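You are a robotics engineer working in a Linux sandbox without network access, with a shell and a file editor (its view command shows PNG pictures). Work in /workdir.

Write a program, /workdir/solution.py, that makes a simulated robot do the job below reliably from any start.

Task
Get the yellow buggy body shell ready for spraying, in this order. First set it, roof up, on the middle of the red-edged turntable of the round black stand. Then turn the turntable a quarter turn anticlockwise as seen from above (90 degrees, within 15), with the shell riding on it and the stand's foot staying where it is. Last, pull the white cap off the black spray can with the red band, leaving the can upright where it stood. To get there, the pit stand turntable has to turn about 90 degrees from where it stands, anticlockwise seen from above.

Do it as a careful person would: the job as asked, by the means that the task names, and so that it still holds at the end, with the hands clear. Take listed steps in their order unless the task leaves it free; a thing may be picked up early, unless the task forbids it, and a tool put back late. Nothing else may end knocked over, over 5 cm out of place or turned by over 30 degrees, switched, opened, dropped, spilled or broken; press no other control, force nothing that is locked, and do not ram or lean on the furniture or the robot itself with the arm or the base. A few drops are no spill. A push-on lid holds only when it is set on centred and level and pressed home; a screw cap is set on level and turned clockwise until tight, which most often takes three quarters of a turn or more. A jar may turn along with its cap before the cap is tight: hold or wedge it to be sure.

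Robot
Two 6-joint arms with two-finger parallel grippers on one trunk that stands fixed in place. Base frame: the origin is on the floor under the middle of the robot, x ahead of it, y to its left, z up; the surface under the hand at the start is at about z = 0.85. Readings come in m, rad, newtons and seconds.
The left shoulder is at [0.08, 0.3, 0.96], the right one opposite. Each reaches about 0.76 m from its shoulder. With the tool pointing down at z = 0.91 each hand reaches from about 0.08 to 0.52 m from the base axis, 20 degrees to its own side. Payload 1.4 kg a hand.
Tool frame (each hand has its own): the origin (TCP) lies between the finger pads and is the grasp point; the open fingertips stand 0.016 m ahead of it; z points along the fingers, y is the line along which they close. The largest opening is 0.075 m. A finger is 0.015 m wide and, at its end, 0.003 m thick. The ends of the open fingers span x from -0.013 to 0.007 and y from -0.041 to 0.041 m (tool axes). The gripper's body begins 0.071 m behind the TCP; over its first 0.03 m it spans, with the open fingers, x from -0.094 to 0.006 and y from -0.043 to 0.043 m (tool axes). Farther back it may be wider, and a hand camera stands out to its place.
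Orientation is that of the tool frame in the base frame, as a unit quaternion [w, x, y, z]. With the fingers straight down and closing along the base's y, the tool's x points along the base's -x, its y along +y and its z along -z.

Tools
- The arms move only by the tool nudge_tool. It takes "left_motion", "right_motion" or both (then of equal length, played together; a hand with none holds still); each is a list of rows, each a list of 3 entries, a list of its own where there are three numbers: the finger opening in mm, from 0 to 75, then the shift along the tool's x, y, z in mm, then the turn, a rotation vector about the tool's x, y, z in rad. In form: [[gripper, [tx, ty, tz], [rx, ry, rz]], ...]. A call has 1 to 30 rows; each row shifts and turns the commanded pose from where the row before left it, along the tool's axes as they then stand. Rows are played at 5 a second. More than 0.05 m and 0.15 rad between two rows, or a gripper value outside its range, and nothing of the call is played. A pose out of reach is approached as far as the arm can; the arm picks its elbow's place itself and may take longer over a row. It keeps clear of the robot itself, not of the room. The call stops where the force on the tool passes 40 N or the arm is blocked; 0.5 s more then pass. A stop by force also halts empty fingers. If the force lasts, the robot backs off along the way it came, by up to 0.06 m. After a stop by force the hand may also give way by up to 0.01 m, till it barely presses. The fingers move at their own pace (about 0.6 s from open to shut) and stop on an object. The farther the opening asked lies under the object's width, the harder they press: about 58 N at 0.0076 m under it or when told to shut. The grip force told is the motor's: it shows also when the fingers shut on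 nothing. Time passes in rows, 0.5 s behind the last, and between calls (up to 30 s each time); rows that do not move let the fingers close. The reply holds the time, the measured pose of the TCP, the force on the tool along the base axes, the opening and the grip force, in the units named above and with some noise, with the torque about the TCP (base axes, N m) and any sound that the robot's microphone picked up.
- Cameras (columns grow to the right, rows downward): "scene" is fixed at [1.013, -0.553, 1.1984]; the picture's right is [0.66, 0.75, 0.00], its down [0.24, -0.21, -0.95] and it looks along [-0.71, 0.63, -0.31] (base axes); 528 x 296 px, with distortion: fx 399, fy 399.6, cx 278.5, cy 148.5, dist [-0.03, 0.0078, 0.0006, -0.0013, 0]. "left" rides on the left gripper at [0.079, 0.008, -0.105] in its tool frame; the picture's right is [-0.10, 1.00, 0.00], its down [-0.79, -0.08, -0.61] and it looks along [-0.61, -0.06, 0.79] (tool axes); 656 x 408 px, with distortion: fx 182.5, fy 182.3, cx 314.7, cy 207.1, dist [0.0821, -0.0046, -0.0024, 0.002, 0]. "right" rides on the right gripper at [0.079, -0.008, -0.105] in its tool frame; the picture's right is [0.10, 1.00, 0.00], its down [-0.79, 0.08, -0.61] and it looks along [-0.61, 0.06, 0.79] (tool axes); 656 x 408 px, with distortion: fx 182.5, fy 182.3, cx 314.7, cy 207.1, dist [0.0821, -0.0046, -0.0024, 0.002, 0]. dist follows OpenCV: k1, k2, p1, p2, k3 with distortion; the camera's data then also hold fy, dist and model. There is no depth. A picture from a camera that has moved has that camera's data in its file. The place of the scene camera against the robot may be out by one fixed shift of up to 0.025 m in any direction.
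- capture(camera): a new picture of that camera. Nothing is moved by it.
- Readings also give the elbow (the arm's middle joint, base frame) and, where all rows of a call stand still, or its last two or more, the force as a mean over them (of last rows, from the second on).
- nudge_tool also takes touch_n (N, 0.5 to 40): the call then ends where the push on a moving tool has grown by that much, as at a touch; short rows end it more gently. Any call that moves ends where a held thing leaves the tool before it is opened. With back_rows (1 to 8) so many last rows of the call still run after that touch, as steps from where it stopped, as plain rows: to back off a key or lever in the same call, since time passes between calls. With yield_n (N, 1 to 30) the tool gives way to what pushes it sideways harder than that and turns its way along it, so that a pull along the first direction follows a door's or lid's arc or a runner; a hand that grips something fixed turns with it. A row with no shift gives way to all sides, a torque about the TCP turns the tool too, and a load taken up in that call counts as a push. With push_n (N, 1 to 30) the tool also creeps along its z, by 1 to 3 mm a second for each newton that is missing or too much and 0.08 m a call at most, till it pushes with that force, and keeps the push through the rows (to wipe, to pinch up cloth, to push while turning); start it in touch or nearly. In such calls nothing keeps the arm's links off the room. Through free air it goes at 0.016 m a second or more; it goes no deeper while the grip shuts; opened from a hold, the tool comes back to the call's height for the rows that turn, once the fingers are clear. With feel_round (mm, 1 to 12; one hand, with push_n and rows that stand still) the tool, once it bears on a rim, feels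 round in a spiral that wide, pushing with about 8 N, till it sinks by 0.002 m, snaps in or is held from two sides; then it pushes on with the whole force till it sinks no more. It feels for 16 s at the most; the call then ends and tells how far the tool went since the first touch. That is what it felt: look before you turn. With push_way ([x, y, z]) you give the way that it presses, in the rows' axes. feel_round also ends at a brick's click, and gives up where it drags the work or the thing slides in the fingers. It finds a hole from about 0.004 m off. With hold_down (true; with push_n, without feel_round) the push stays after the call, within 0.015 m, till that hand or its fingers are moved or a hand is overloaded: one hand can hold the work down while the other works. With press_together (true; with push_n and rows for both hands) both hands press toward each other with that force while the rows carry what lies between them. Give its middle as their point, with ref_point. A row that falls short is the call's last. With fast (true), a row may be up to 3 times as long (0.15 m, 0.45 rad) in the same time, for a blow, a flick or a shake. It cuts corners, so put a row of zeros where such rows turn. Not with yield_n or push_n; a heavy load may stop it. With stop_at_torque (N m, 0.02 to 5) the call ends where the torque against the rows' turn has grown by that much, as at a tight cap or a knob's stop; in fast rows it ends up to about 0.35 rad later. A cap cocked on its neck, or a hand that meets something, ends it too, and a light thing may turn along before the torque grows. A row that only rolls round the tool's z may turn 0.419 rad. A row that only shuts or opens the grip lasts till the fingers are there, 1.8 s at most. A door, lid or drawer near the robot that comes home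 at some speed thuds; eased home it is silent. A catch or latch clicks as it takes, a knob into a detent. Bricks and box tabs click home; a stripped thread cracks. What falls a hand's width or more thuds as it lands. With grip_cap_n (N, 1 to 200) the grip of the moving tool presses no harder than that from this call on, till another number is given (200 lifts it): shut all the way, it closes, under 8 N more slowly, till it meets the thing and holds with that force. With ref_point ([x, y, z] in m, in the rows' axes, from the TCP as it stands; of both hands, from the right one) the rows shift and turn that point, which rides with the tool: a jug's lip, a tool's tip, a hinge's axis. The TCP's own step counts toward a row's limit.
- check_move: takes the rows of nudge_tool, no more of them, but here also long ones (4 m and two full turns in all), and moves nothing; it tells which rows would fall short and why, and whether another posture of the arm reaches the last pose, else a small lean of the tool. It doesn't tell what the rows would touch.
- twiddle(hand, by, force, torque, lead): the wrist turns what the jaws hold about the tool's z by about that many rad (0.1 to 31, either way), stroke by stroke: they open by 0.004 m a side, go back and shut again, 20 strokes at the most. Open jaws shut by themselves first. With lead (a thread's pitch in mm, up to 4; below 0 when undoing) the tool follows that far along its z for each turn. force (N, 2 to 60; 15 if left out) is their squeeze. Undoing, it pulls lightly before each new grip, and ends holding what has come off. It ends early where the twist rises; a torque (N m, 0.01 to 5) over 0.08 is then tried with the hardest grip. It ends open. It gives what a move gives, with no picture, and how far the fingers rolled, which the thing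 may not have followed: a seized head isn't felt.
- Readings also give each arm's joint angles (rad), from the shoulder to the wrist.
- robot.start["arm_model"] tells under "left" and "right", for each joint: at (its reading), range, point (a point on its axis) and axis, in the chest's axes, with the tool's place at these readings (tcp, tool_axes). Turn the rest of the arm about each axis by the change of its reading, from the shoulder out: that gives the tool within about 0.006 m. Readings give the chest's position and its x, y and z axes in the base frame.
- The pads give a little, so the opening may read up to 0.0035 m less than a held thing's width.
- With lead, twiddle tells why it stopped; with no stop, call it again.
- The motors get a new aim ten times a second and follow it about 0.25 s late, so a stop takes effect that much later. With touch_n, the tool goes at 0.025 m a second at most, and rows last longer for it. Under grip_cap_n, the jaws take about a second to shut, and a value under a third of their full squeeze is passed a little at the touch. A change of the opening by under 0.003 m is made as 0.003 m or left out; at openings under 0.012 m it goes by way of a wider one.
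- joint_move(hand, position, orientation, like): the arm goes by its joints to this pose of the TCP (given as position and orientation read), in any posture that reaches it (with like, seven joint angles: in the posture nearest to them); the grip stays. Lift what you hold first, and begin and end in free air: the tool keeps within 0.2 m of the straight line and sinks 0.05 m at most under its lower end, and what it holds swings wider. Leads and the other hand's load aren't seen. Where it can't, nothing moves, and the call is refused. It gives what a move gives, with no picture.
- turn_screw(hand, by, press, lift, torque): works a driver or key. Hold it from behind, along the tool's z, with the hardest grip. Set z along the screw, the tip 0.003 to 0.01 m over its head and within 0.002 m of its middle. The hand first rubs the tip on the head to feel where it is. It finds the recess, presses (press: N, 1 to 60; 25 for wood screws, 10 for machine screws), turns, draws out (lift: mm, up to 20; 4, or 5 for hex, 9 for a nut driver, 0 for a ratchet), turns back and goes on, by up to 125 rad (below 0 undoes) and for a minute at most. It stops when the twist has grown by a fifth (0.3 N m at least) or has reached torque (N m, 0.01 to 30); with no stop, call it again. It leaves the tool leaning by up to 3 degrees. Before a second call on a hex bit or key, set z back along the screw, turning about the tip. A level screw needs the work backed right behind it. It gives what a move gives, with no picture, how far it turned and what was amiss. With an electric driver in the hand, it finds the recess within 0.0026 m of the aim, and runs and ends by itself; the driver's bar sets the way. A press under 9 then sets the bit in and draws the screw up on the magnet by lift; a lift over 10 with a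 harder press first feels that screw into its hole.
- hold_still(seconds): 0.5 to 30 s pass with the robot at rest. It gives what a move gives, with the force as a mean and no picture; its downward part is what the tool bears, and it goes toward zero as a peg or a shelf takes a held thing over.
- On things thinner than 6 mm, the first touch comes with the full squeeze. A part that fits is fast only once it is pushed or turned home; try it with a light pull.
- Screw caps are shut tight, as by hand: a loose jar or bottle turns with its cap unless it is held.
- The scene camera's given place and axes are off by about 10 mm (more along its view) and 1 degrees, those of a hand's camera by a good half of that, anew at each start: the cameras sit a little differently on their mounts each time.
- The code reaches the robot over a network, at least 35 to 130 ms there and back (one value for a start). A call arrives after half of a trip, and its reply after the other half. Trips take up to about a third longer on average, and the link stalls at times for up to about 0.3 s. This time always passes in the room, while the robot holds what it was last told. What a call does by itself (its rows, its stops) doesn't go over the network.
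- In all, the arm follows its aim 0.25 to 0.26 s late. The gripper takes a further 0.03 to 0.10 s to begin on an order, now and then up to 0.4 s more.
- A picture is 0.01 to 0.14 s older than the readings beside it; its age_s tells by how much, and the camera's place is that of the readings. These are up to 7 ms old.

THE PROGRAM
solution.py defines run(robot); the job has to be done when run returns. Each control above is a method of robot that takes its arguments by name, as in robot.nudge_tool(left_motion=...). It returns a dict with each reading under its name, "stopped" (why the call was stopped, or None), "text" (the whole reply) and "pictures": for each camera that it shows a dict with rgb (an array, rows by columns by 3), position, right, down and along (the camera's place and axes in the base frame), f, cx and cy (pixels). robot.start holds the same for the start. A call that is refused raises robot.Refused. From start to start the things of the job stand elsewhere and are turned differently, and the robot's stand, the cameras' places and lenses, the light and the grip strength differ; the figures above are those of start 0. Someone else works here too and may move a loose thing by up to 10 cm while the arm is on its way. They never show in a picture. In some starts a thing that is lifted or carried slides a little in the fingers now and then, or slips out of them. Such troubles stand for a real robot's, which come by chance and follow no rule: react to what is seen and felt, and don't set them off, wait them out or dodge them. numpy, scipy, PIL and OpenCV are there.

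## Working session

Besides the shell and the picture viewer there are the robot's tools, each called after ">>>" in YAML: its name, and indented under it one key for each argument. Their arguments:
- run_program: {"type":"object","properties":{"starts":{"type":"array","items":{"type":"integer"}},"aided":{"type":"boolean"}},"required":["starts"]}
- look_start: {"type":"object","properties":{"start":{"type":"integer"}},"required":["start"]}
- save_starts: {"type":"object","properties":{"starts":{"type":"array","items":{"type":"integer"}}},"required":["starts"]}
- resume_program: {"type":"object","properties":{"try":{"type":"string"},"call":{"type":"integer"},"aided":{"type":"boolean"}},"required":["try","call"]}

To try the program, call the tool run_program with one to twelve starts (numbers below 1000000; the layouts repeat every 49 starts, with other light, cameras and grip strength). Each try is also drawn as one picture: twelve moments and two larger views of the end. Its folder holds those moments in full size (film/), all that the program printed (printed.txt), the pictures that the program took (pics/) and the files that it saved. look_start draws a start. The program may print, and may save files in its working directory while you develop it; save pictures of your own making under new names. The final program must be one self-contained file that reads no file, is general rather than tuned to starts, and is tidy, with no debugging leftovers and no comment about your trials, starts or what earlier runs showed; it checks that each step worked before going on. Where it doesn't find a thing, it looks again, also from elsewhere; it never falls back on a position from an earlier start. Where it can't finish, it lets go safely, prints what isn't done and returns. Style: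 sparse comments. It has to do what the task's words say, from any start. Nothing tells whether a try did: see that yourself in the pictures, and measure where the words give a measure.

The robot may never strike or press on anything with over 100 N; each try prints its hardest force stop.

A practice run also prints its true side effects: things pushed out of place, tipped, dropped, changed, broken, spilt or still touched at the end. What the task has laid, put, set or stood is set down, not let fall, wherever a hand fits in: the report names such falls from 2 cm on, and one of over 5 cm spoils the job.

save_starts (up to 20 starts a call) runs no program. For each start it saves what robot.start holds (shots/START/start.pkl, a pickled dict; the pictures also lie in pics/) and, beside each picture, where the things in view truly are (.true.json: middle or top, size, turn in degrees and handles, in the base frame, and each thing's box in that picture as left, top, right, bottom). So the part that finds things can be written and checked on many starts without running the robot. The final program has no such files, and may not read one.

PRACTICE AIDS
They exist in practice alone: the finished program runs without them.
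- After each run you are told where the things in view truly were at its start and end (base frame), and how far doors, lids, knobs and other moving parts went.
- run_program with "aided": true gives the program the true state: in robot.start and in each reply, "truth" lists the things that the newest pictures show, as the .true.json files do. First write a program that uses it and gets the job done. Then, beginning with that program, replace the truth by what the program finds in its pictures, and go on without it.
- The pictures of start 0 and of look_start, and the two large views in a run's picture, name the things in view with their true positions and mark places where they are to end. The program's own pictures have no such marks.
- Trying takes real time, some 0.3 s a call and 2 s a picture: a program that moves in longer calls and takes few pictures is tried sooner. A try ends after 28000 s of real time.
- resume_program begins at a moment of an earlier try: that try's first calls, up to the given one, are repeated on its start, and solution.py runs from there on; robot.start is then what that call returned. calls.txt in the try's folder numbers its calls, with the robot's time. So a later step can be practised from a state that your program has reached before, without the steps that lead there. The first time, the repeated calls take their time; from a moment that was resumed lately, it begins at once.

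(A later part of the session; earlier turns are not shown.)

```bash
cd /workdir && ls runs | tail -15 && cat runs/060_start2019/log.txt | head -120 && wc -l dev/{kin,cam,weave,edges,hand,body,things,arm,bench,plan,dbg,job}.py
```

```text
059_start235
059_start49
059_start85
059_start88
060_start2009
060_start2010
060_start2011
060_start2012
060_start2013
060_start2014
060_start2016
060_start2017
060_start2018
060_start2019
060_start2020
===== the bench is not surveyed 0.0
#0 look left lev True area 0.045 True miss [-2.2  0.1  0.3  0.3] dq [-0.  -0.1  0.1 -0.3  1.1 -2.1] [-1.3 -5.  -1.4]
  spot can [0.5056 0.0901 0.8507] -0.0 
#1 look right lev True area 0.050 True miss [2.7 0.4 1.  0.2] dq [ 0.5  0.  -0.2 -1.5  1.4  2.8] [-7.2 -0.   1.9]
  spot can [0.4986 0.0967 0.8515] 0.0 
  spot stand [ 0.5665 -0.0474  0.85  ] 0.3 
  spot shell [ 0.5446 -0.2524  0.85  ] 98.1 
===== the shell is not set on the turntable 16.8
#2 look right lev True area 0.022 True miss [-5.2 -0.  -0.4  0.2] dq [ 0.5  0.4 -0.1 -2.2  1.4  2.7] [-9.8  0.2  0.7]
  spot stand [ 0.5691 -0.0519  0.8495] 1.1 
  spot can [0.5017 0.0946 0.8482] -0.0 
#3 look right lev True area 0.064 True miss [-0.3  0.  -0.6 -0.5] dq [ 0.5  0.3 -0.1 -2.5  1.6  2.9] [-10.6   0.6   0.5]
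  spot shell [ 0.5479 -0.2536  0.85  ] 98.0 
plan None drag
#4 look right lev True area 0.030 True miss [ 4.9  0.3  0.5 -0.2] dq [ 0.2 -0.3 -0.  -1.8  1.3  2.7] [-8.   3.  -0.1]
follow share 0.84 shift [1.2 3.8 2.6] -0.4
  spot shell [ 0.5439 -0.2529  0.85  ] 97.6 
pinched dz -4.2 right t 45.1 p [ 0.5472 -0.2738  0.8883] lead [ -3.9   3.2 -11.8] F [2.3 1.6 3.9] op 0.0479 
dragged right t 54.9 p [ 0.571  -0.2503  0.8945] lead [-21.2   0.  -25.5] F [-2.4  0.3  2. ] op 0.0429 
#5 look right lev True area 0.023 True miss [-3.4 -0.1  0.3  0.5] dq [ 0.6  0.1  0.  -2.1  1.5  2.9] [-9.2  1.1 -0.1]
  spot stand [ 0.5674 -0.0509  0.8495] -0.7 
  spot can [0.4979 0.0746 0.8492] 0.0 
#6 look right lev True area 0.068 True miss [-0.5 -0.  -0.2 -0.3] dq [ 0.4 -0.   0.  -2.1  1.5  2.9] [-9.2  2.4 -0.4]
  spot shell [ 0.5475 -0.2464  0.85  ] 177.3 
plan [  53. -131.] None
#7 look left lev True area 0.032 True miss [-2.2  1.2  0.2  0.6] dq [-1.1  0.2  0.1 -0.2  0.9 -3.1] [ -6.8 -11.6  -1.3]
  spot stand [ 0.5699 -0.0508  0.85  ] 0.6 
#8 look right lev True area 0.024 True miss [ 2.1 -0.1  0.3 -0.7] dq [ 0.2 -0.1 -0.  -1.9  1.6  2.8] [-8.9  4.5  0.1]
follow share 0.77 shift [0.1 0.8 2.2] -0.5
  spot shell [ 0.5473 -0.2472  0.85  ] 176.8 
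pinched dz -3.6 right t 86.3 p [ 0.5587 -0.2481  0.8889] lead [-2.7 -0.6 -4.2] F [-3.4 -1.1  1.8] op 0.0445 
skimmed 14.3 right t 89.5 p [ 0.5292 -0.2155  0.9031] lead [ 0.6 -0.9 -1.4] F [-10.2   2.9  -1.3] op 0.0445 
#9 look right lev True area 0.027 True miss [-2.8  0.1  0.2  0.1] dq [ 0.4  0.2 -0.  -2.2  1.5  2.9] [-8.9  2.5  0.4]
#10 look left lev True area 0.035 True miss [-0.6  0.2  0.1 -0. ] dq [-1.1  0.2  0.1 -0.2  0.9 -3.1] [ -9.2 -11.5  -1.3]
  watch op 0.0445 share 0.86 [[7, 20], [18, 19]] stand [2. 0.] miss [-5.1  6.4 -0.8] [-1.   0.9 -0.7] 
  miss [ 7.9  0.  -0.5]
above [-0.7  0.1  4.9]
down2 [0.7 0.5 1.8]
#11 look right lev True area 0.055 True miss [ 2.  -0.4  0.1 -0.4] dq [ 0.3 -0.  -0.  -1.9  1.6  2.9] [-8.4  3.9  0.1]
  spot shell [ 0.5636 -0.0603  0.902 ] -131.0 
counts [[5, 7], [10, 10]] dyaw 1.7 match 0.72 99
  spot stand [ 0.572  -0.0489  0.85  ] -0.7 
  spot can MISS
OFFSET [-14.1  -1.1]
===== the turntable is not turned 112.3
REST 91.8
costs 71.65268690667476 inf True
push right [60. -4. -4. 11. 26. 41. 56. 71. 71. 71.]
#12 look right lev True area 0.018 True miss [-2.7 -0.4 -0.8  0.7] dq [ 0.5  0.   0.  -2.1  1.6  2.8] [-8.1  2.4 -0.3]
  push err [-3.8 -4.  -5.4] F [-4.4 -3.7 -0.8] finger at -162.9
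  push err [4.6 4.4 8.3] F [ 4.5  1.9 -1.5] finger at -148.2
  push err [ 0.7 -0.3  4.7] F [-0.7 -0.4  0.2] finger at -133.5
  push err [-0.  -0.5  1.6] F [-5.3 -0.9  1.6] finger at -118.8
  push err [ 1.8 -0.7  1.2] F [-1.9 -0.6  0.8] finger at -104.1
  push err [ 0.1 -1.3  1. ] F [-2.9 -1.7  1.6] finger at -89.4
  push err [ 2.5 -2.1  0.9] F [-5.5 -1.3  1.6] finger at -77.1
#13 look right lev True area 0.026 True miss [-3.1  0.1 -0.4 -0.7] dq [ 0.3 -0.2  0.1 -2.   1.6  2.8] [-8.1  4.2 -1.6]
  leaning 1.2 0
follow share 0.07 shift [-1.4  0.1 -0.1] 0.1
  spot shell MISS
#14 look right lev True area 0.018 True miss [ 4.9 -0.1  1.   0.1] dq [ 0.5 -0.1  0.  -1.8  1.7  3. ] [-7.3  2.3 -0.4]
  leaning 1.2 0
follow share 0.22 shift [-18.2  -9.8  -0.8] 4.4
  spot shell MISS
#15 look right lev True area 0.047 True miss [-1.4  0.2 -0.4 -0.5] dq [ 0.3 -0.2  0.1 -2.   1.6  2.9] [-8.1  3.9 -1. ]
  leaning 1.71 0
  spot shell [ 0.5689 -0.0676  0.8828] -17.4 
TROUBLE the shell came off the turntable
DUMP 1
REST 6.0
===== the cap is not off the can 194.3
#16 look right lev True area 0.024 True miss [-2.5  0.2  0.1 -0. ] dq [ 0.4 -0.1  0.1 -2.1  1.6  2.9] [-7.9  3.2 -0.9]
  spot can [0.5018 0.0991 0.8493] 0.0 
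#17 look left lev True area 0.035 True miss [ 1.  -0.2  1.2  0.7] dq [-0.8  0.2  0.1  0.3  1.1 -2.3] [-6.7 -9.8 -1. ]
  spot can [0.501  0.0932 0.8494] -0.0 
holds [-64.  72.  63.]
#18 look right lev True area 0.012 True miss [-7.7 -0.  -0.   1.1] dq [ 0.4  0.1  0.  -2.1  1.6  2.9] [-8.2  2.7 -0.5]
  spot can [0.5007 0.099  0.85  ] 0.0 
track [-1.1 -0.1] lean [-0.1 -0.2]
#19 look left lev False area 0.000 False miss [ 1.  -0.2  1.2  0.7] dq [-0.8  0.2  0.1  0.3  1.1 -2.3] [-5.9 -3.9 -1. ]
  spot can [0.4991 0.0973 0.85  ] 0.0 
track [-2.7 -1.8] lean [-0.  -0.2]
took left t 216.2 p [0.4979 0.0996 0.9624] lead [ 2.  -1.  -2.7] F [-3.6  0.8  1.3] op 0.0654 
took right t 224.3 p [0.5031 0.0999 1.0325] lead [ 0.2  2.  -2.9] F [-2.4 -1.4 -0.3] op 0.0642 
   SEND left 227.0 lead [-30.2   3.6 -73.5] 0.317 | 
press left t 227.0 p [0.4998 0.1027 0.9578] lead [-30.2   3.6 -73.5] F [ 0.6 -0.3 12.6] op 0.0654 
   SEND right 229.0 lead [ 6.1  7.9 43.9] 0.134 | 
pull 0 False right t 229.0 p [0.5033 0.1001 1.0341] lead [ 6.1  7.9 43.9] F [-1.5 -1.6 -5.2] op 0.0642 
   SEND right 230.4 lead [ 2.2  0.4 10.1] 0.027 | heard: pop
pull 0.08 True right t 230.4 p [0.5068 0.1076 1.0683] lead [ 2.2  0.4 10.1] F [-3.  -0.6 -1.8] op 0.0642 
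cap up right t 235.1 p [0.4828 0.0347 1.1126] lead [-2.2 -2.6  6. ] F [2.3 2.6 0.7] op 0.0642 
#20 look right lev True area 0.032 True miss [ 0.9 -0.1 -0.2  0.3] dq [ 0.4 -0.2  0.1 -2.   1.6  2.9] [-7.7  2.7 -1.3]
cap down right t 245.6 p [ 0.4903 -0.1905  0.8867] lead [ -8.3  -0.  -11.1] F [0.5 0.2 2.8] op 0.065 
  back 0.003 [ 0.2  1.5 -1.5]
  back 0.007 [ 3.8  0.8 -5.5]
  back 0.012 [  5.1  -0.6 -12.2]
  back 0.018 [ -3.5  -0.1 -18.4]
  back 0.025 [  1.1  -0.5 -24.7]
  back 0.035 [ -0.3   1.  -34.2]
  back 0.05 [  0.7  -0.1 -50.4]
  back 0.08 [  0.4  -0.2 -80.1]
===== the can is not seen upright at its place 260.5
#21 look right lev True area 0.029 True miss [-3.3  0.  -0.3  0.5] dq [ 0.4 -0.2  0.2 -2.1  1.6  2.8] [-7.6  2.5 -1.7]
  spot can [0.5014 0.1002 0.8487] 0.0 
===== the shell is not seen in place at the end 269.5
#22 look right lev True area 0.036 True miss [-0.5  0.1  0.2 -0.1] dq [ 0.3 -0.1  0.1 -2.   1.5  2.9] [-7.9  3.3 -1.3]
  leaning 1.81 0
  spot shell [ 0.5665 -0.0697  0.8818] -16.6 
#23 look right lev True area 0.014 True miss [ 6.6 -0.6  0.4  0.7] dq [ 0.8 -0.   0.  -2.1  1.9  3.1] [-7.8  0.8 -0.8]
  spot stand MISS
#24 look right lev True area 0.017 True miss [ 1.1 -0.1  0.7 -0. ] dq [ 0.3  0.1  0.  -2.1  1.5  2.9] [-9.5  1.6 -0.2]
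counts [[2, 4], [9, 10]] dyaw 6.9 match 0.26 66
  spot stand [ 0.5697 -0.0442  0.85  ] 85.1 
  spot can [0.5017 0.0965 0.8493] 0.0 
#25 look right lev True area 0.034 True miss [ 0.  -0.  -0.   0.3] dq [ 0.5  0.1  0.  -2.1  1.7  3. ] [-8.9  0.3 -0.5]
  leaning 1.87 0
  spot shell [ 0.5656 -0.072   0.8816] -16.6 
DUMP 2
#26 look right lev True area 0.028 True miss [-6.2  0.7 -0.5  0.1] dq [ 0.3  0.5 -0.1 -2.5  1.4  2.8] [-11.7   1.4   0.1]
#27 look right lev True area 0.028 True miss [-4.6  0.5 -0.4  0.2] dq [ 0.1  0.7 -0.2 -2.7  1.2  2.6] [-13.1   2.    0.5]
   129 dev/kin.py
    56 dev/cam.py
    68 dev/weave.py
    40 dev/edges.py
    60 dev/hand.py
    34 dev/body.py
   461 dev/things.py
   187 dev/arm.py
   110 dev/bench.py
   358 dev/plan.py
    61 dev/dbg.py
   686 dev/job.py
  2250 total
```

```bash
cd /workdir && cat dev/job.py
```

```text
COAST, CABIN_WIDTH = np.radians(4), 0.044
SHELL_GRIP, DRAG_GRIP, CAN_GRIP, CAP_GRIP, CAN_WEIGHT = 14, 9, 40, 25, 3.0
LOOKOUTS = [(0.3, 0.25), (0.23, -0.1, 0.5), (0.42, 0.0), (0.42, 0.55), (0.3, -0.3), (0.47, 0.85)]


class Job:
    def __init__(self, robot):
        latest = dict(robot.start)
        self.robot, self.bench = robot, Bench()
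        self.left, self.right = Arm(robot, "left", latest), Arm(robot, "right", latest)
        self.left.other, self.right.other = self.right, self.left
        self.things = self.bench.things
        self.agreeing = [self.right]
        self.loads = {}
        self.unturned = self.seat = self.can_home = None
        self.cap_off = False

    # Moving and looking

    def check(self, stopped):
        if stopped:
            raise Failed(f"a move was stopped: {stopped}")

    def travel(self, arm, goal):
        load = self.loads.get(arm.side)
        for _ in range(3):
            self.check(arm.go(*route(self.bench, arm, goal, load and load[:2]), step=0.03, turn=0.12))
            if apart(arm.command, arm.reading())[0] > 0.025:
                arm.command = arm.reading()
            if apart(arm.pose(), goal)[0] < 0.03:
                return
        raise Failed(f"the {arm.side} hand does not get to its place")

    def arrive(self, arm, T, **options):
        if arm.settle(T, **options) > 0.01:
            raise Failed(f"the {arm.side} hand does not get to its place")

    def lookout(self, arm, reach, inward, tilt=0.65):
        """A pose above everything on the bench, from which the hand's camera looks over it."""
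        heading = inward * -np.sign(arm.kin.base[1])
        return aim(arm.kin.base * [1, 1, 0] + reach * rotz(heading)[:, 0] + UP * (TABLE + 0.26), tilt, heading)

    def park(self, arm):
        self.travel(arm, self.lookout(arm, 0.27, -0.2))

    def look(self, arm, calibrate=False):
        sight = arm.look(calibrate)
        self.bench.note(sight, keep=arm in self.agreeing)
        say('look', arm.side, 'lev', sight.levelled, f'area {arm.dbg[0]:.3f}', arm.dbg[1], 'miss', (arm.dbg_miss * [1000, 57.3, 57.3, 57.3]).round(1), 'dq', np.degrees(np.delete(arm.offsets, 2)).round(1), (arm.shift * 1000).round(1))
        return sight

    def on_stand(self):
        return "shell" in self.things and self.things["shell"][2, 3] > TABLE + PAD_Z - 0.005 and not self.leans()

    def leans(self):
        return self.things["shell"][2, 2] < 0.999

    def spot(self, sight, name):
        """Finds a thing in a picture and notes its pose."""
        T = {"shell": self.spot_shell, "stand": self.spot_stand, "can": partial(find_can, capped=not self.cap_off)}[name](sight)
        dbg_spot(self, name, T)
        if T is not None:
            self.things[name] = T if name == "shell" else lying([*T[:2, 3], yaw(T)], TABLE)
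            self.bench.eyes[name] = sight.pose[:3, 3]
        return T is not None

    def spot_shell(self, sight):
        """The shell on the mat, on the turntable or leaning on it, whichever fits the picture best."""
        best, known, P = (0, None), self.things.get("shell"), self.things.get("stand")
        for z, likely in zip([TABLE + PAD_Z, TABLE][::1 if self.on_stand() else -1], (0.1, 0)):
            if best[0] < 1.55 and (z == TABLE or P is not None):
                score, S = find_shell(sight, z)
                borne = S is not None and (z == TABLE or from_plate(apply(inv(P) @ S, [-BALANCE, 0, -0.005])) < 0.005)
                if borne and score + likely > best[0]:
                    best = (score + likely, lying([*S[:2, 3], yaw(S)], z))
        if best[0] < 1.55 and P is not None:
            score, S = find_leaning_shell(sight, P)
            say('  leaning', round(score, 2), round(best[0], 2))
            if S is not None and score > best[0] + 0.05:
                best = (score, S if score > 1.55 else None)
        if best[1] is None and known is not None:
            return self.follow_shell(sight, 0.45)
        return best[1]

    def follow_shell(self, sight, least):
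        """The shell's pose if the picture shows it about where it is thought to be, or else None."""
        S = self.things["shell"]
        F, share = track_shell(sight, S, sigma=LOOSE_FIT) if self.leans() else track_shell(sight, S)
        say('follow share', round(share, 2), 'shift', (1000 * (inv(S) @ F)[:3, 3]).round(1), np.degrees(yaw(inv(S) @ F)).round(1))
        if share < least or across(F, S) > 0.015 or abs(yaw(inv(S) @ F)) > 0.15:
            return None
        return F if self.leans() else lying([*F[:2, 3], yaw(F)], S[2, 3])

    def spot_stand(self, sight):
        P, S = self.things.get("stand"), self.things.get("shell")
        F = self.follow_stand(sight) if P is not None and S is not None and across(S, P) < 0.13 else None
        if F is None:
            F = find_stand(sight)
        # The turntable looks the same after half a turn.
        return F if F is None or P is None or np.cos(yaw(F) - yaw(P)) > 0 else F @ frame(rotz(np.pi))

    def follow_stand(self, sight):
        """The stand's pose from what the shell leaves bare of it."""
        S, P, riding = self.things["shell"], self.things["stand"], self.on_stand()
        turn = yaw(S) - self.seat if riding and self.seat is not None else yaw(P)
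        sight = copy(sight)
        sight.cover(HULL + WING, S)
        guesses = [lying([*T[:2, 3], turn], TABLE) for T in [P] + [S @ frame(p=[-BALANCE, 0, 0])] * int(riding)]
        F, counts = max((fit_stand(sight, T, (8, 6, 4, 3)) for T in guesses), key=lambda fit: fit[1][:, 0].sum())
        if counts[1, 0] < 6 and not riding:
            return None
        P = lying([*F[:2, 3], turn], TABLE) if counts[1, 0] >= 6 else guesses[0]
        F, match, area = fit_plate(sight, P)
        more = yaw(inv(P) @ F)
        say('counts', counts.tolist(), 'dyaw', np.degrees(more).round(1), 'match', round(match, 2), round(area))
        if match > 0.75 and area > 40:
            P = P @ frame(rotz(more if abs(more) > 0.1 else more / 2))
        self.seat = yaw(S) - yaw(P) if riding else None
        return P

    def search(self, name):
        """Looks over the bench from one high place after another until the thing is seen."""
        for place, arm in product(LOOKOUTS, [self.right, self.left][::-1 if name == "can" else 1]):
            self.travel(arm, self.lookout(arm, *place))
            found = self.spot(self.look(arm, calibrate=True), name)
            if place != LOOKOUTS[0]:
                self.park(arm)
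            if found:
                return
        raise Failed(f"the {name} was not found")

    def locate(self, arm, name, heading=None, tilt=0.7, beside=(), busy=(), **coming):
        """Measures a thing from near by, with those beside it in view; gives the picture that did it."""
        tried = []
        for _ in range(8):
            if name not in self.things or len(tried) == 3:
                self.search(name)
                tried = []
            before = self.things[name]
            views = vantages(self.bench.changed(**coming), arm, (name, *beside), heading, tilt, busy)
            views = views or vantages(self.bench, arm, [name], heading, tilt, busy)
            views = [V for V in views if all(apart(V, U)[0] > 0.07 for U in tried)]
            if not views:
                break
            self.travel(arm, views[0])
            sight = self.look(arm, calibrate=True)
            if not self.spot(sight, name) or not sight.levelled:
                tried.append(views[0])
            elif across(before, self.things[name]) < 0.04 and sight.shows(sight.project(outline(name, self.things[name])[:, :3])).mean() > 0.9:
                return sight
        raise Failed(f"the {name} could not be measured")

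    def align_left(self, name, *args, **options):
        """Measures a thing with the left hand, and makes that hand's places agree with the right one's there."""
        arm, T = self.left, self.things[name]
        sight = self.locate(arm, name, *args, **options)
        shift = (T - self.things[name])[:3, 3]
        if np.linalg.norm(shift) > 0.04:
            raise Failed(f"the {name} is no longer where it was seen")
        arm.shift += shift
        sight.pose, self.things[name], self.agreeing = shifted(sight.pose, shift), T, [self.right, arm]
        self.bench.note(sight)

    def look_round(self, arm, name, plan):
        """Gives the first plan that comes up while the hand looks at the mat round a thing from one side after another."""
        found, outward = plan(), arm.outward(self.things[name][:3, 3])
        for side in (0, -0.7, 0.7):
            if found is None:
                for V in vantages(self.bench, arm, [name], outward + side, 0.3)[:1]:
                    self.travel(arm, raised(V, 0.04) if arm.room(raised(V, 0.04)) > 0.05 else V)
                    self.look(arm)
                    found = plan()
        return found

    def rise(self, arm):
        """Lifts the hand from its start. Where the bench reaches behind it, the can may stand there, so it swings outward first."""
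        side, shoulder, T = np.sign(arm.kin.base[1]), frame(p=arm.kin.base), raised(arm.pose(), 0.03)
        self.bench.note(arm.first_sight, keep=False)
        path = [T]
        if T[0, 3] - MAT_X[arm.first_sight.bare.any(1)].min(initial=1) > 0.08 and not self.bench.doubt:
            swung = [shoulder @ frame(rotz(side * a)) @ inv(shoulder) @ T for a in np.arange(0.05, 0.21 - side * arm.outward(T[:3, 3]), 0.025)]
            path = [U for U in swung if self.bench.gap(arm.balls(U, OPEN)) > 0.02] or path
        self.check(arm.go(*path, step=0.015))
        self.check(arm.go(*leg(arm, path[-1], self.lookout(arm, 0.25, -side * arm.outward(path[-1][:3, 3]))), step=0.03, turn=0.12))

    def survey(self):
        for arm in (self.left, self.right):
            if arm.pose()[2, 3] < TABLE + 0.2:
                self.rise(arm)
        for arm, names in ((self.left, ["can"]), (self.right, ["can", "stand", "shell"])):
            self.travel(arm, self.lookout(arm, *LOOKOUTS[0]))
            sight = self.look(arm, calibrate=True)
            for name in names:
                self.spot(sight, name)
        self.park(self.left)
        for name in names:
            if name not in self.things:
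                self.search(name)

    # The shell

    def can_is_near(self):
        return across(self.things["can"], self.things["stand"]) < 0.21

    def measure_stand(self):
        near = self.can_is_near()
        sight = self.locate(self.right, "stand", beside=["can"] * int(near))
        if not self.spot(sight, "can") and near:
            self.locate(self.right, "can", tilt=0.9)
        if self.unturned is None or across(self.unturned, self.things["stand"]) > 0.02:
            self.unturned = self.things["stand"]

    def measure_load(self, arm):
        """Measures the shell and, if it lies on the turntable, the stand in what the shell leaves bare of it."""
        sight = self.locate(arm, "shell", beside=["stand"] * int(self.on_stand()))
        if not self.on_stand():
            return False
        self.spot(sight, "stand")
        self.spot(sight, "can")
        say('OFFSET', (1000 * (inv(self.things["shell"]) @ self.things["stand"])[:2, 3]).round(1))
        dbg_offset(self)
        return True

    def off_middle(self):
        return across(self.things["shell"] @ frame(p=[-0.007, 0, 0]), self.things["stand"])

    def set_shell(self):
        bench, right, left = self.bench, self.right, self.left
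        for _ in range(7):
            expected = self.on_stand()
            if not expected:
                self.measure_stand()
            if self.measure_load(right) and self.off_middle() < 0.011:
                return
            if expected and not self.on_stand():
                continue
            plan = plan_shell(bench, right, left)
            if plan is None:
                dbg_dump(self)
                free = self.look_round(right, "shell", lambda: plan_shell(bench.changed(can=None), right, left))
                if free is None:
                    break
                plan = free if free[1] else plan_shell(bench, right, left)
                if plan is None:
                    H, D = free[0]
                    self.clear_can(D, QUARTER, right.balls(D @ H, OPEN))
                    continue
            carry, drag = plan
            say('plan', carry and (np.degrees([tilt_of(carry[0]), yaw(carry[1])]).round()), drag and 'drag')
            if carry:
                self.carry_shell(*carry)
            else:
                self.drag_shell(drag)
        raise Failed("the shell could not be set on the middle of the turntable")

    def pinch_shell(self, G, force, deeper):
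        """Comes down on the cabin and shuts the hand."""
        arm, S = self.right, self.things["shell"]
        over = lambda G, height: shifted(G, height * S[:3, 2])
        self.travel(arm, over(G, HOVER))
        F = self.follow_shell(self.look(arm), 0.4)
        dbg_spot(self, 'shell', F)
        if F is None:
            raise Failed("the shell is no longer where it was seen")
        self.things["shell"], self.seat, G = F, None, F @ inv(S) @ G
        arm.settle(over(G, HOVER * 0.8), within=0.002, tries=2)
        self.check(arm.push_on(over(G, 0.006), step=0.008))
        self.arrive(arm, G)
        # The cabin narrows toward its roof, where the fingers slide off.
        for depth in (deeper, deeper + 0.005):
            if depth > deeper:
                arm.fingers(70)
            arm.settle(over(G, -depth), within=0.001, tries=2)
            width = arm.fingers(0, rest=6, grip_cap_n=force)
            st(arm, f'pinched dz {1000 * (arm.pose() - G)[2, 3]:.1f}')
            if width > CABIN_WIDTH - 0.003:
                break
        if not 0.03 < width < 0.06:
            raise Failed("the fingers missed the cabin")
        H = inv(self.things["shell"]) @ arm.pose()
        askew = np.clip(wrap(2 * heading_of(H)) / 2, -ALIGNING, ALIGNING)
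        self.things["shell"] = self.things["shell"] @ lying([*H[:2, 3], askew], 0) @ frame(p=[-H[0, 3], 0, 0])
        self.loads["right"] = ("shell", inv(arm.pose()) @ self.things["shell"], arm.pose())

    def release_shell(self):
        arm = self.right
        S = arm.pose() @ self.loads.pop("right")[1]
        self.things["shell"] = lying([*S[:2, 3], yaw(S)], TABLE + PAD_Z * (S[2, 3] > TABLE + PAD_Z / 2))
        arm.fingers(75)
        self.check(arm.push_on(arm.reaching(raised(arm.pose(), HOVER)), step=0.01))

    def drag_shell(self, path):
        arm = self.right
        self.pinch_shell(path[0], DRAG_GRIP, 0.008)
        rise = min(arm.pose()[2, 3] - path[0][2, 3], 0)
        stopped = arm.push_on(*(raised(T, rise - 0.002) for T in path), step=0.008, turn=0.05)
        if not stopped:
            arm.settle(raised(path[-1], rise), within=0.003, tries=2)
        st(arm, 'dragged')
        self.release_shell()

    def skim_shell(self, path):
        """Carries the held shell through these poses just over the mat."""
< truncated lines 304-370 >
            self.loads["right"] = ("shell", held, home)
        return D @ inv(held)

    # The turntable

    def turn_left(self):
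        return QUARTER - wrap(yaw(self.things["stand"]) - yaw(self.unturned))

    def turn_plate(self):
        bench, right, left = self.bench, self.right, self.left
        for _ in range(6):
            rest = self.turn_left()
            say('REST', np.degrees(rest).round(1))
            if np.radians(-11) < rest < np.radians(8):
                return
            angle = rest - np.sign(rest) * COAST
            plan = lambda arm: plan_push(bench, arm, self.things["stand"], self.things["shell"], angle)
            free = bench.things_gap(sweep(self.things["shell"], self.things["stand"], angle), shell=None, stand=None) > 0.001
            (cost, path), (other_cost, _) = plan(right), plan(left)
            say('costs', cost, other_cost, free)
            if not free or min(cost, other_cost) == np.inf:
                dbg_dump(self)
                self.clear_can(self.things["shell"], angle)
            elif cost < other_cost + 12:
                self.push_plate(right, path)
            else:
                self.park(right)
                self.align_left("shell", beside=["stand"])
                self.push_plate(left, plan(left)[1])
                self.park(left)
            if not self.measure_load(right):
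                raise Failed("the shell came off the turntable")
        if abs(self.turn_left()) > np.radians(12):
            raise Failed(f"the turntable is {np.degrees(self.turn_left()):.0f} degrees short of its quarter turn")

    def push_plate(self, arm, path):
        if path is None:
            raise Failed(f"the {arm.side} hand finds no way to turn the turntable")
        say('push', arm.side, np.degrees([tilt_of(path[0])] + [heading_of(T) for T in path]).round())
        self.travel(arm, raised(path[0], HOVER + 0.01) if arm.room(raised(path[0], HOVER + 0.01)) > 0 else raised(path[0], HOVER))
        self.look(arm)
        arm.fingers(0, grip_cap_n=200)
        arm.settle(raised(path[0], 0.03), within=0.002, tries=2)
        self.check(arm.push_on(raised(path[0], 0.004), step=0.008))
        arm.settle(path[0], tries=2)
        for T in path[1:-1]:
            self.check(arm.push_on(T, step=0.004, turn=0.06))
            arm.settle(T, tries=1)
            dbg_push(self, arm, T)
        S, P = self.things["shell"], self.things["stand"]
        turn = frame(rotz(wrap(np.arctan2(*(path[-2] - P)[1::-1, 3]) - np.arctan2(*(path[1] - P)[1::-1, 3]))))
        self.things["shell"], self.things["stand"] = P @ turn @ inv(P) @ S, P @ turn
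        self.check(arm.push_on(path[-1], step=0.005))
        arm.settle(path[-1], within=0.003, tries=1)
        self.check(arm.push_on(raised(path[-1], HOVER), step=0.01))
        self.travel(arm, raised(backed(path[-1], 0.07), 0.05))
        arm.fingers(75)

    # The can

    def face_can(self, arm, H):
        """Brings the open hand before the can, to where it sees it between its fingers; gives the hold's pose."""
        C = self.things["can"]
        self.travel(arm, backed(C @ H, STANDOFF))
        for _ in range(3):
            arm.settle(backed(C @ H, STANDOFF), within=0.002, tries=2)
            F = track_can(self.look(arm), C, not self.cap_off)
            if F is None or across(F, self.things["can"]) > 0.025:
                raise Failed("the can is no longer where it was seen")
            before, C = C, frame(p=apply(F, UP * H[2, 3]) * [1, 1, 0] + UP * TABLE)
            dbg_spot(self, 'can', C)
            say('track', (1000 * (C - before)[:2, 3]).round(1), 'lean', np.degrees(F[:2, 2]).round(1))
            if across(C, before) < 0.004:
                break
        return C @ H

    def take(self, arm, G, force):
        arm.settle(backed(G, 0.05), within=0.002, tries=2)
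        for distance in (0.03, 0.012, 0):
            self.check(arm.push_on(backed(G, distance), step=0.006))
        self.arrive(arm, G, tries=2)
        width = arm.fingers(0, rest=4, grip_cap_n=force)
        st(arm, 'took')
        if not 0.058 < width < 0.071:
            raise Failed("the fingers missed the can")

    def take_can(self, H):
        arm = self.left
        G = self.face_can(arm, H)
        self.take(arm, G, CAN_GRIP)
        arm.shift[:2] += (self.things["can"] @ H - G)[:2, 3]
        self.loads["left"] = ("can", inv(arm.pose()) @ self.things["can"], None)

    def move_can(self, M):
        """Lifts the held can a little and stands it at M."""
        arm, G = self.left, self.left.pose()
        goal = shifted(G, (M - self.things["can"])[:3, 3])
        self.check(arm.send([arm.kin.bearing(arm.as_read(raised(G, 0.012)), UP * CAN_WEIGHT)], step=0.006))
        arm.settle(raised(G, 0.012), within=0.003, tries=3)
        st(arm, 'can up')
        dbg_can(self)
        self.check(arm.push_on(raised(goal, 0.012), step=0.006))
        arm.settle(raised(goal, 0.008), within=0.002, tries=2)
        st(arm, 'can over')
        dbg_can(self)
        self.things["can"] = M
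        self.check(arm.go(goal, step=0.004))
        arm.settle(raised(goal, -0.001), tries=2)
        st(arm, 'can down')
        dbg_can(self)

    def withdraw(self, arm):
        """Opens the hand and draws it straight back from the can."""
        self.loads.pop(arm.side, None)
        G = arm.pose()
        arm.fingers(75)
        # The fingers are only a little wider than the can, and the soft joints stray as they change their way.
        for distance in (0.003, 0.007, 0.012, 0.018, 0.025, 0.035, 0.05, STANDOFF):
            self.check(arm.push_on(backed(G, distance), step=0.008))
            say('  back', distance, (1000 * (inv(G) @ arm.pose())[:3, 3]).round(1))
        dbg_can(self)

    def locate_can_left(self):
        self.align_left("can", self.left.outward(self.things["can"][:3, 3]) - 0.9, 0.9)

    def shift_can(self, *wishes):
        """Stands the can at the nearest free place that meets a wish, the first one if it can be met."""
        bench, arm, C = self.bench, self.left, self.things["can"]
        self.park(self.right)
        self.locate_can_left()
        places = lambda: (M for meets in wishes for M in can_shifts(bench, C) if meets(M) and can_holds(bench, arm, C, M))
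        M = self.look_round(arm, "can", lambda: next(places(), None))
        if M is None:
            dbg_dump(self)
            raise Failed("the can is in the way or out of reach, and there is no other place for it")
        say('SHIFT', (M - C)[:2, 3])
        self.carry_can(M)
        self.park(arm)
        self.locate(self.right, "can", tilt=0.9)

    def carry_can(self, M):
        arm, C = self.left, self.things["can"]
        holds = can_holds(self.bench, arm, C, M)
        if not holds:
            raise Failed("the left hand cannot take the can")
        self.take_can(min(holds, key=lambda t: abs(wrap(heading_of(t[1]) - arm.outward(C[:3, 3]) + 0.6)) - 20 * t[0] + 0.5 * self.bench.whim())[1])
        if self.can_home is None:
            self.can_home = C
        self.move_can(M)
        self.withdraw(arm)

    def clear_can(self, D, angle, *more):
        """Stands the can out of the way of the shell at D, as it turns by this angle, and of the hand that turns it."""
        bench = self.bench
        needed = turning_room(bench.changed(can=None), self.right, self.left, D, angle)
        gap = lambda M: bench.things_gap(np.vstack([needed, *more]), can=M, shell=None, stand=None)
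        if needed is None or gap(self.things["can"]) > 0.015:
            raise Failed("the hands find no way to turn the turntable")
        self.locate(self.right, "can", tilt=0.9)
        self.shift_can(lambda M: gap(M) > 0.025, lambda M: gap(M) > 0.016)

    def pull_cap(self):
        bench, left, right = self.bench, self.left, self.right
        if self.cap_off:
            return
        self.locate(right, "can", right.outward(self.things["can"][:3, 3]) + 0.3, 0.9)
        plan = lambda C, *steepest: plan_uncap(bench, left, right, C, self.things["can"] if self.can_home is None else self.can_home, *steepest)
        if plan(self.things["can"]) is None:
            self.shift_can(lambda M: plan(M, 1.3), lambda M: plan(M, 1.4), plan)
        holds = plan(self.things["can"])
        if holds is None:
            dbg_dump(self)
            raise Failed("the hands cannot both reach the can")
        self.locate_can_left()
        say('holds', np.degrees([heading_of(holds[0]), heading_of(holds[1]), tilt_of(holds[1])]).round())
        H = self.face_can(right, holds[1])
        self.take_can(holds[0])
        self.take(right, H, CAP_GRIP)
        H = right.pose()
        self.pop_cap()
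        self.loads["right"] = ("cap", inv(H) @ frame(p=[*H[:2, 3], TABLE + CAP_Z[0]]), None)
        self.check(right.go(raised(H, 0.05), backed(raised(H, 0.05), STANDOFF), step=0.012))
        st(right, 'cap up')
        self.put_cap()
        self.park(right)
        if self.can_home is not None:
            self.move_can(self.can_home)
        self.withdraw(left)

    def pop_cap(self):
        """The left hand bears the can down while the right one pulls the cap and rocks it."""
        left, right = self.left, self.right
        L, R, rest = left.reading(), right.reading(), left.command
        axis = rotz(heading_of(R))[:, 0]
        stopped = None
        for rock in (0, 0.08, -0.08, 0.14, -0.14, 0.2, -0.2, 0.27, -0.27):
            # A command that leads the hand by much more than 0.05 m at a light load counts as a blocked arm.
            if stopped or not rock:
                press = left.bearing(L, -13 * UP, 0.05 if stopped else 0.085)
                stopped = left.send([press], step=0.01, turn=0.04, rest=2)
                st(left, 'press')
            B = right.bearing(R, 5 * UP, 0.048)
            stopped = stopped or right.send([frame(rot(axis * rock) @ B[:3, :3], B[:3, 3])], step=0.01, turn=0.04, rest=2)
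            st(right, f'pull {rock} {"pop" in right.latest["text"]}')
            self.cap_off = bool(right.reading()[2, 3] - R[2, 3] > 0.015 + left.reading()[2, 3] - L[2, 3] and right.opening() > 0.05)
            if self.cap_off or right.opening() < 0.05:
                break
        if not self.cap_off:
            right.send([R], step=0.01)
        left.send([rest], step=0.01)
        dbg_can(self)
        if not self.cap_off:
            raise Failed("the cap did not come off")

    def put_cap(self):
        """Sets the cap down rim first; where the hand has to lean less than it did, the cap swings level in a light grip."""
        arm = self.right
        H = inv(self.loads["right"][1])
        C, G = self.things["can"], self.left.pose()
        places = [C] if self.can_home is None else spaced(C, self.can_home, 0.03, 1) + [C]
        busy = [self.left.balls(backed(shifted(G, (M - C)[:3, 3]), d), OPEN) for M in places for d in (0, STANDOFF)]
        T = plan_cap_place(self.bench, arm, H[2, 3], np.vstack(busy + [outline("can", M) for M in places]))
        ahead = rotz(heading_of(T))[:, 0]
        rim = T[:3, 3] + CAN_RADIUS * ahead - UP * H[2, 3]
        arc = [frame(T[:3, :3], rim + rot(a * np.cross(UP, ahead)) @ (T[:3, 3] - rim)) for a in np.linspace(tilt_of(H) - tilt_of(T), 0, 4)]
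        self.travel(arm, raised(arc[0], 0.035))
        self.look(arm)
        dbg_can(self)
        arm.settle(raised(arc[0], 0.015), within=0.003, tries=2)
        self.check(arm.push_on(raised(arc[0], 0.002), step=0.005))
        arm.fingers(0, grip_cap_n=4)
        arm.push_on(*arc[1:], step=0.003)
        arm.settle(raised(T, -0.002), tries=2)
        st(arm, 'cap down')
        dbg_can(self)
        self.loads.pop("right")
        self.things["cap"] = raised(frame(p=T[:3, 3]), -H[2, 3])
        arm.fingers(75)
        self.check(arm.push_on(raised(arm.pose(), 0.06), step=0.01))
        dbg_can(self)

    def restore_can(self):
        """Sees that the can stands upright where it stood, and stands it there if it does not."""
        for _ in range(3):
            self.park(self.left)
            self.locate(self.right, "can", tilt=0.9)
            if self.can_home is None or across(self.things["can"], self.can_home) < 0.02:
                return
            self.park(self.right)
            self.locate_can_left()
            self.carry_can(self.can_home)
        raise Failed("the can is not back at its place")

    # The whole

    def review(self):
        if not self.measure_load(self.right) or self.off_middle() > 0.02 or abs(self.turn_left()) > np.radians(14):
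            self.set_shell()
            self.turn_plate()

    def let_go(self):
        """Sets down what the hands hold and draws them back."""
        for arm in (self.right, self.left):
            name, held, home = self.loads.get(arm.side, (None,) * 3)
            holding = name is not None and arm.fingers(0, rest=4) > 0.025
            if name == "cap" and holding:
                self.put_cap()
            elif name == "shell":
                if holding:
                    self.travel(arm, raised(home, 0.025))
                    arm.settle(raised(home, 0.007), tries=3)
                    arm.settle(home, tries=2)
                self.release_shell()
            elif name == "can":
                C = arm.pose() @ held
                self.things["can"] = frame(p=[*C[:2, 3], TABLE])
                if holding:
                    arm.go(raised(arm.pose(), TABLE - C[2, 3]), step=0.004)
                self.withdraw(arm)
            elif "can" in self.things and across(arm.pose(), self.things["can"]) < 0.05:
                self.withdraw(arm)
            else:
                self.loads.pop(arm.side, None)
                arm.fingers(75)

    def attempt(self, step, tries=10):
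        for failures in range(tries):
            self.bench.doubt = min(failures, 1)
            try:
                return step()
            except Failed as trouble:
                say('TROUBLE', trouble)
                print('TROUBLE', trouble)
                dbg_dump(self)
                self.let_go()
                if failures == tries - 1:
                    raise


def run(robot):
    job = Job(robot)
    steps = [("the bench is not surveyed", job.survey), ("the shell is not set on the turntable", job.set_shell),
             ("the turntable is not turned", job.turn_plate), ("the cap is not off the can", job.pull_cap),
             ("the can is not seen upright at its place", job.restore_can), ("the shell is not seen in place at the end", job.review)]
    try:
        while steps:
            say('=====', steps[0][0], job.right.latest['time_s'])
            job.attempt(steps[0][1])
            steps.pop(0)
    except (Failed, robot.Refused) as trouble:
        print(f"Not finished ({trouble}): " + "; ".join(text for text, _ in steps))
    for arm in (job.left, job.right):
        try:
            job.park(arm)
        except (Failed, robot.Refused) as trouble:
            print(f"The {arm.side} hand is not drawn back: {trouble}")
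```

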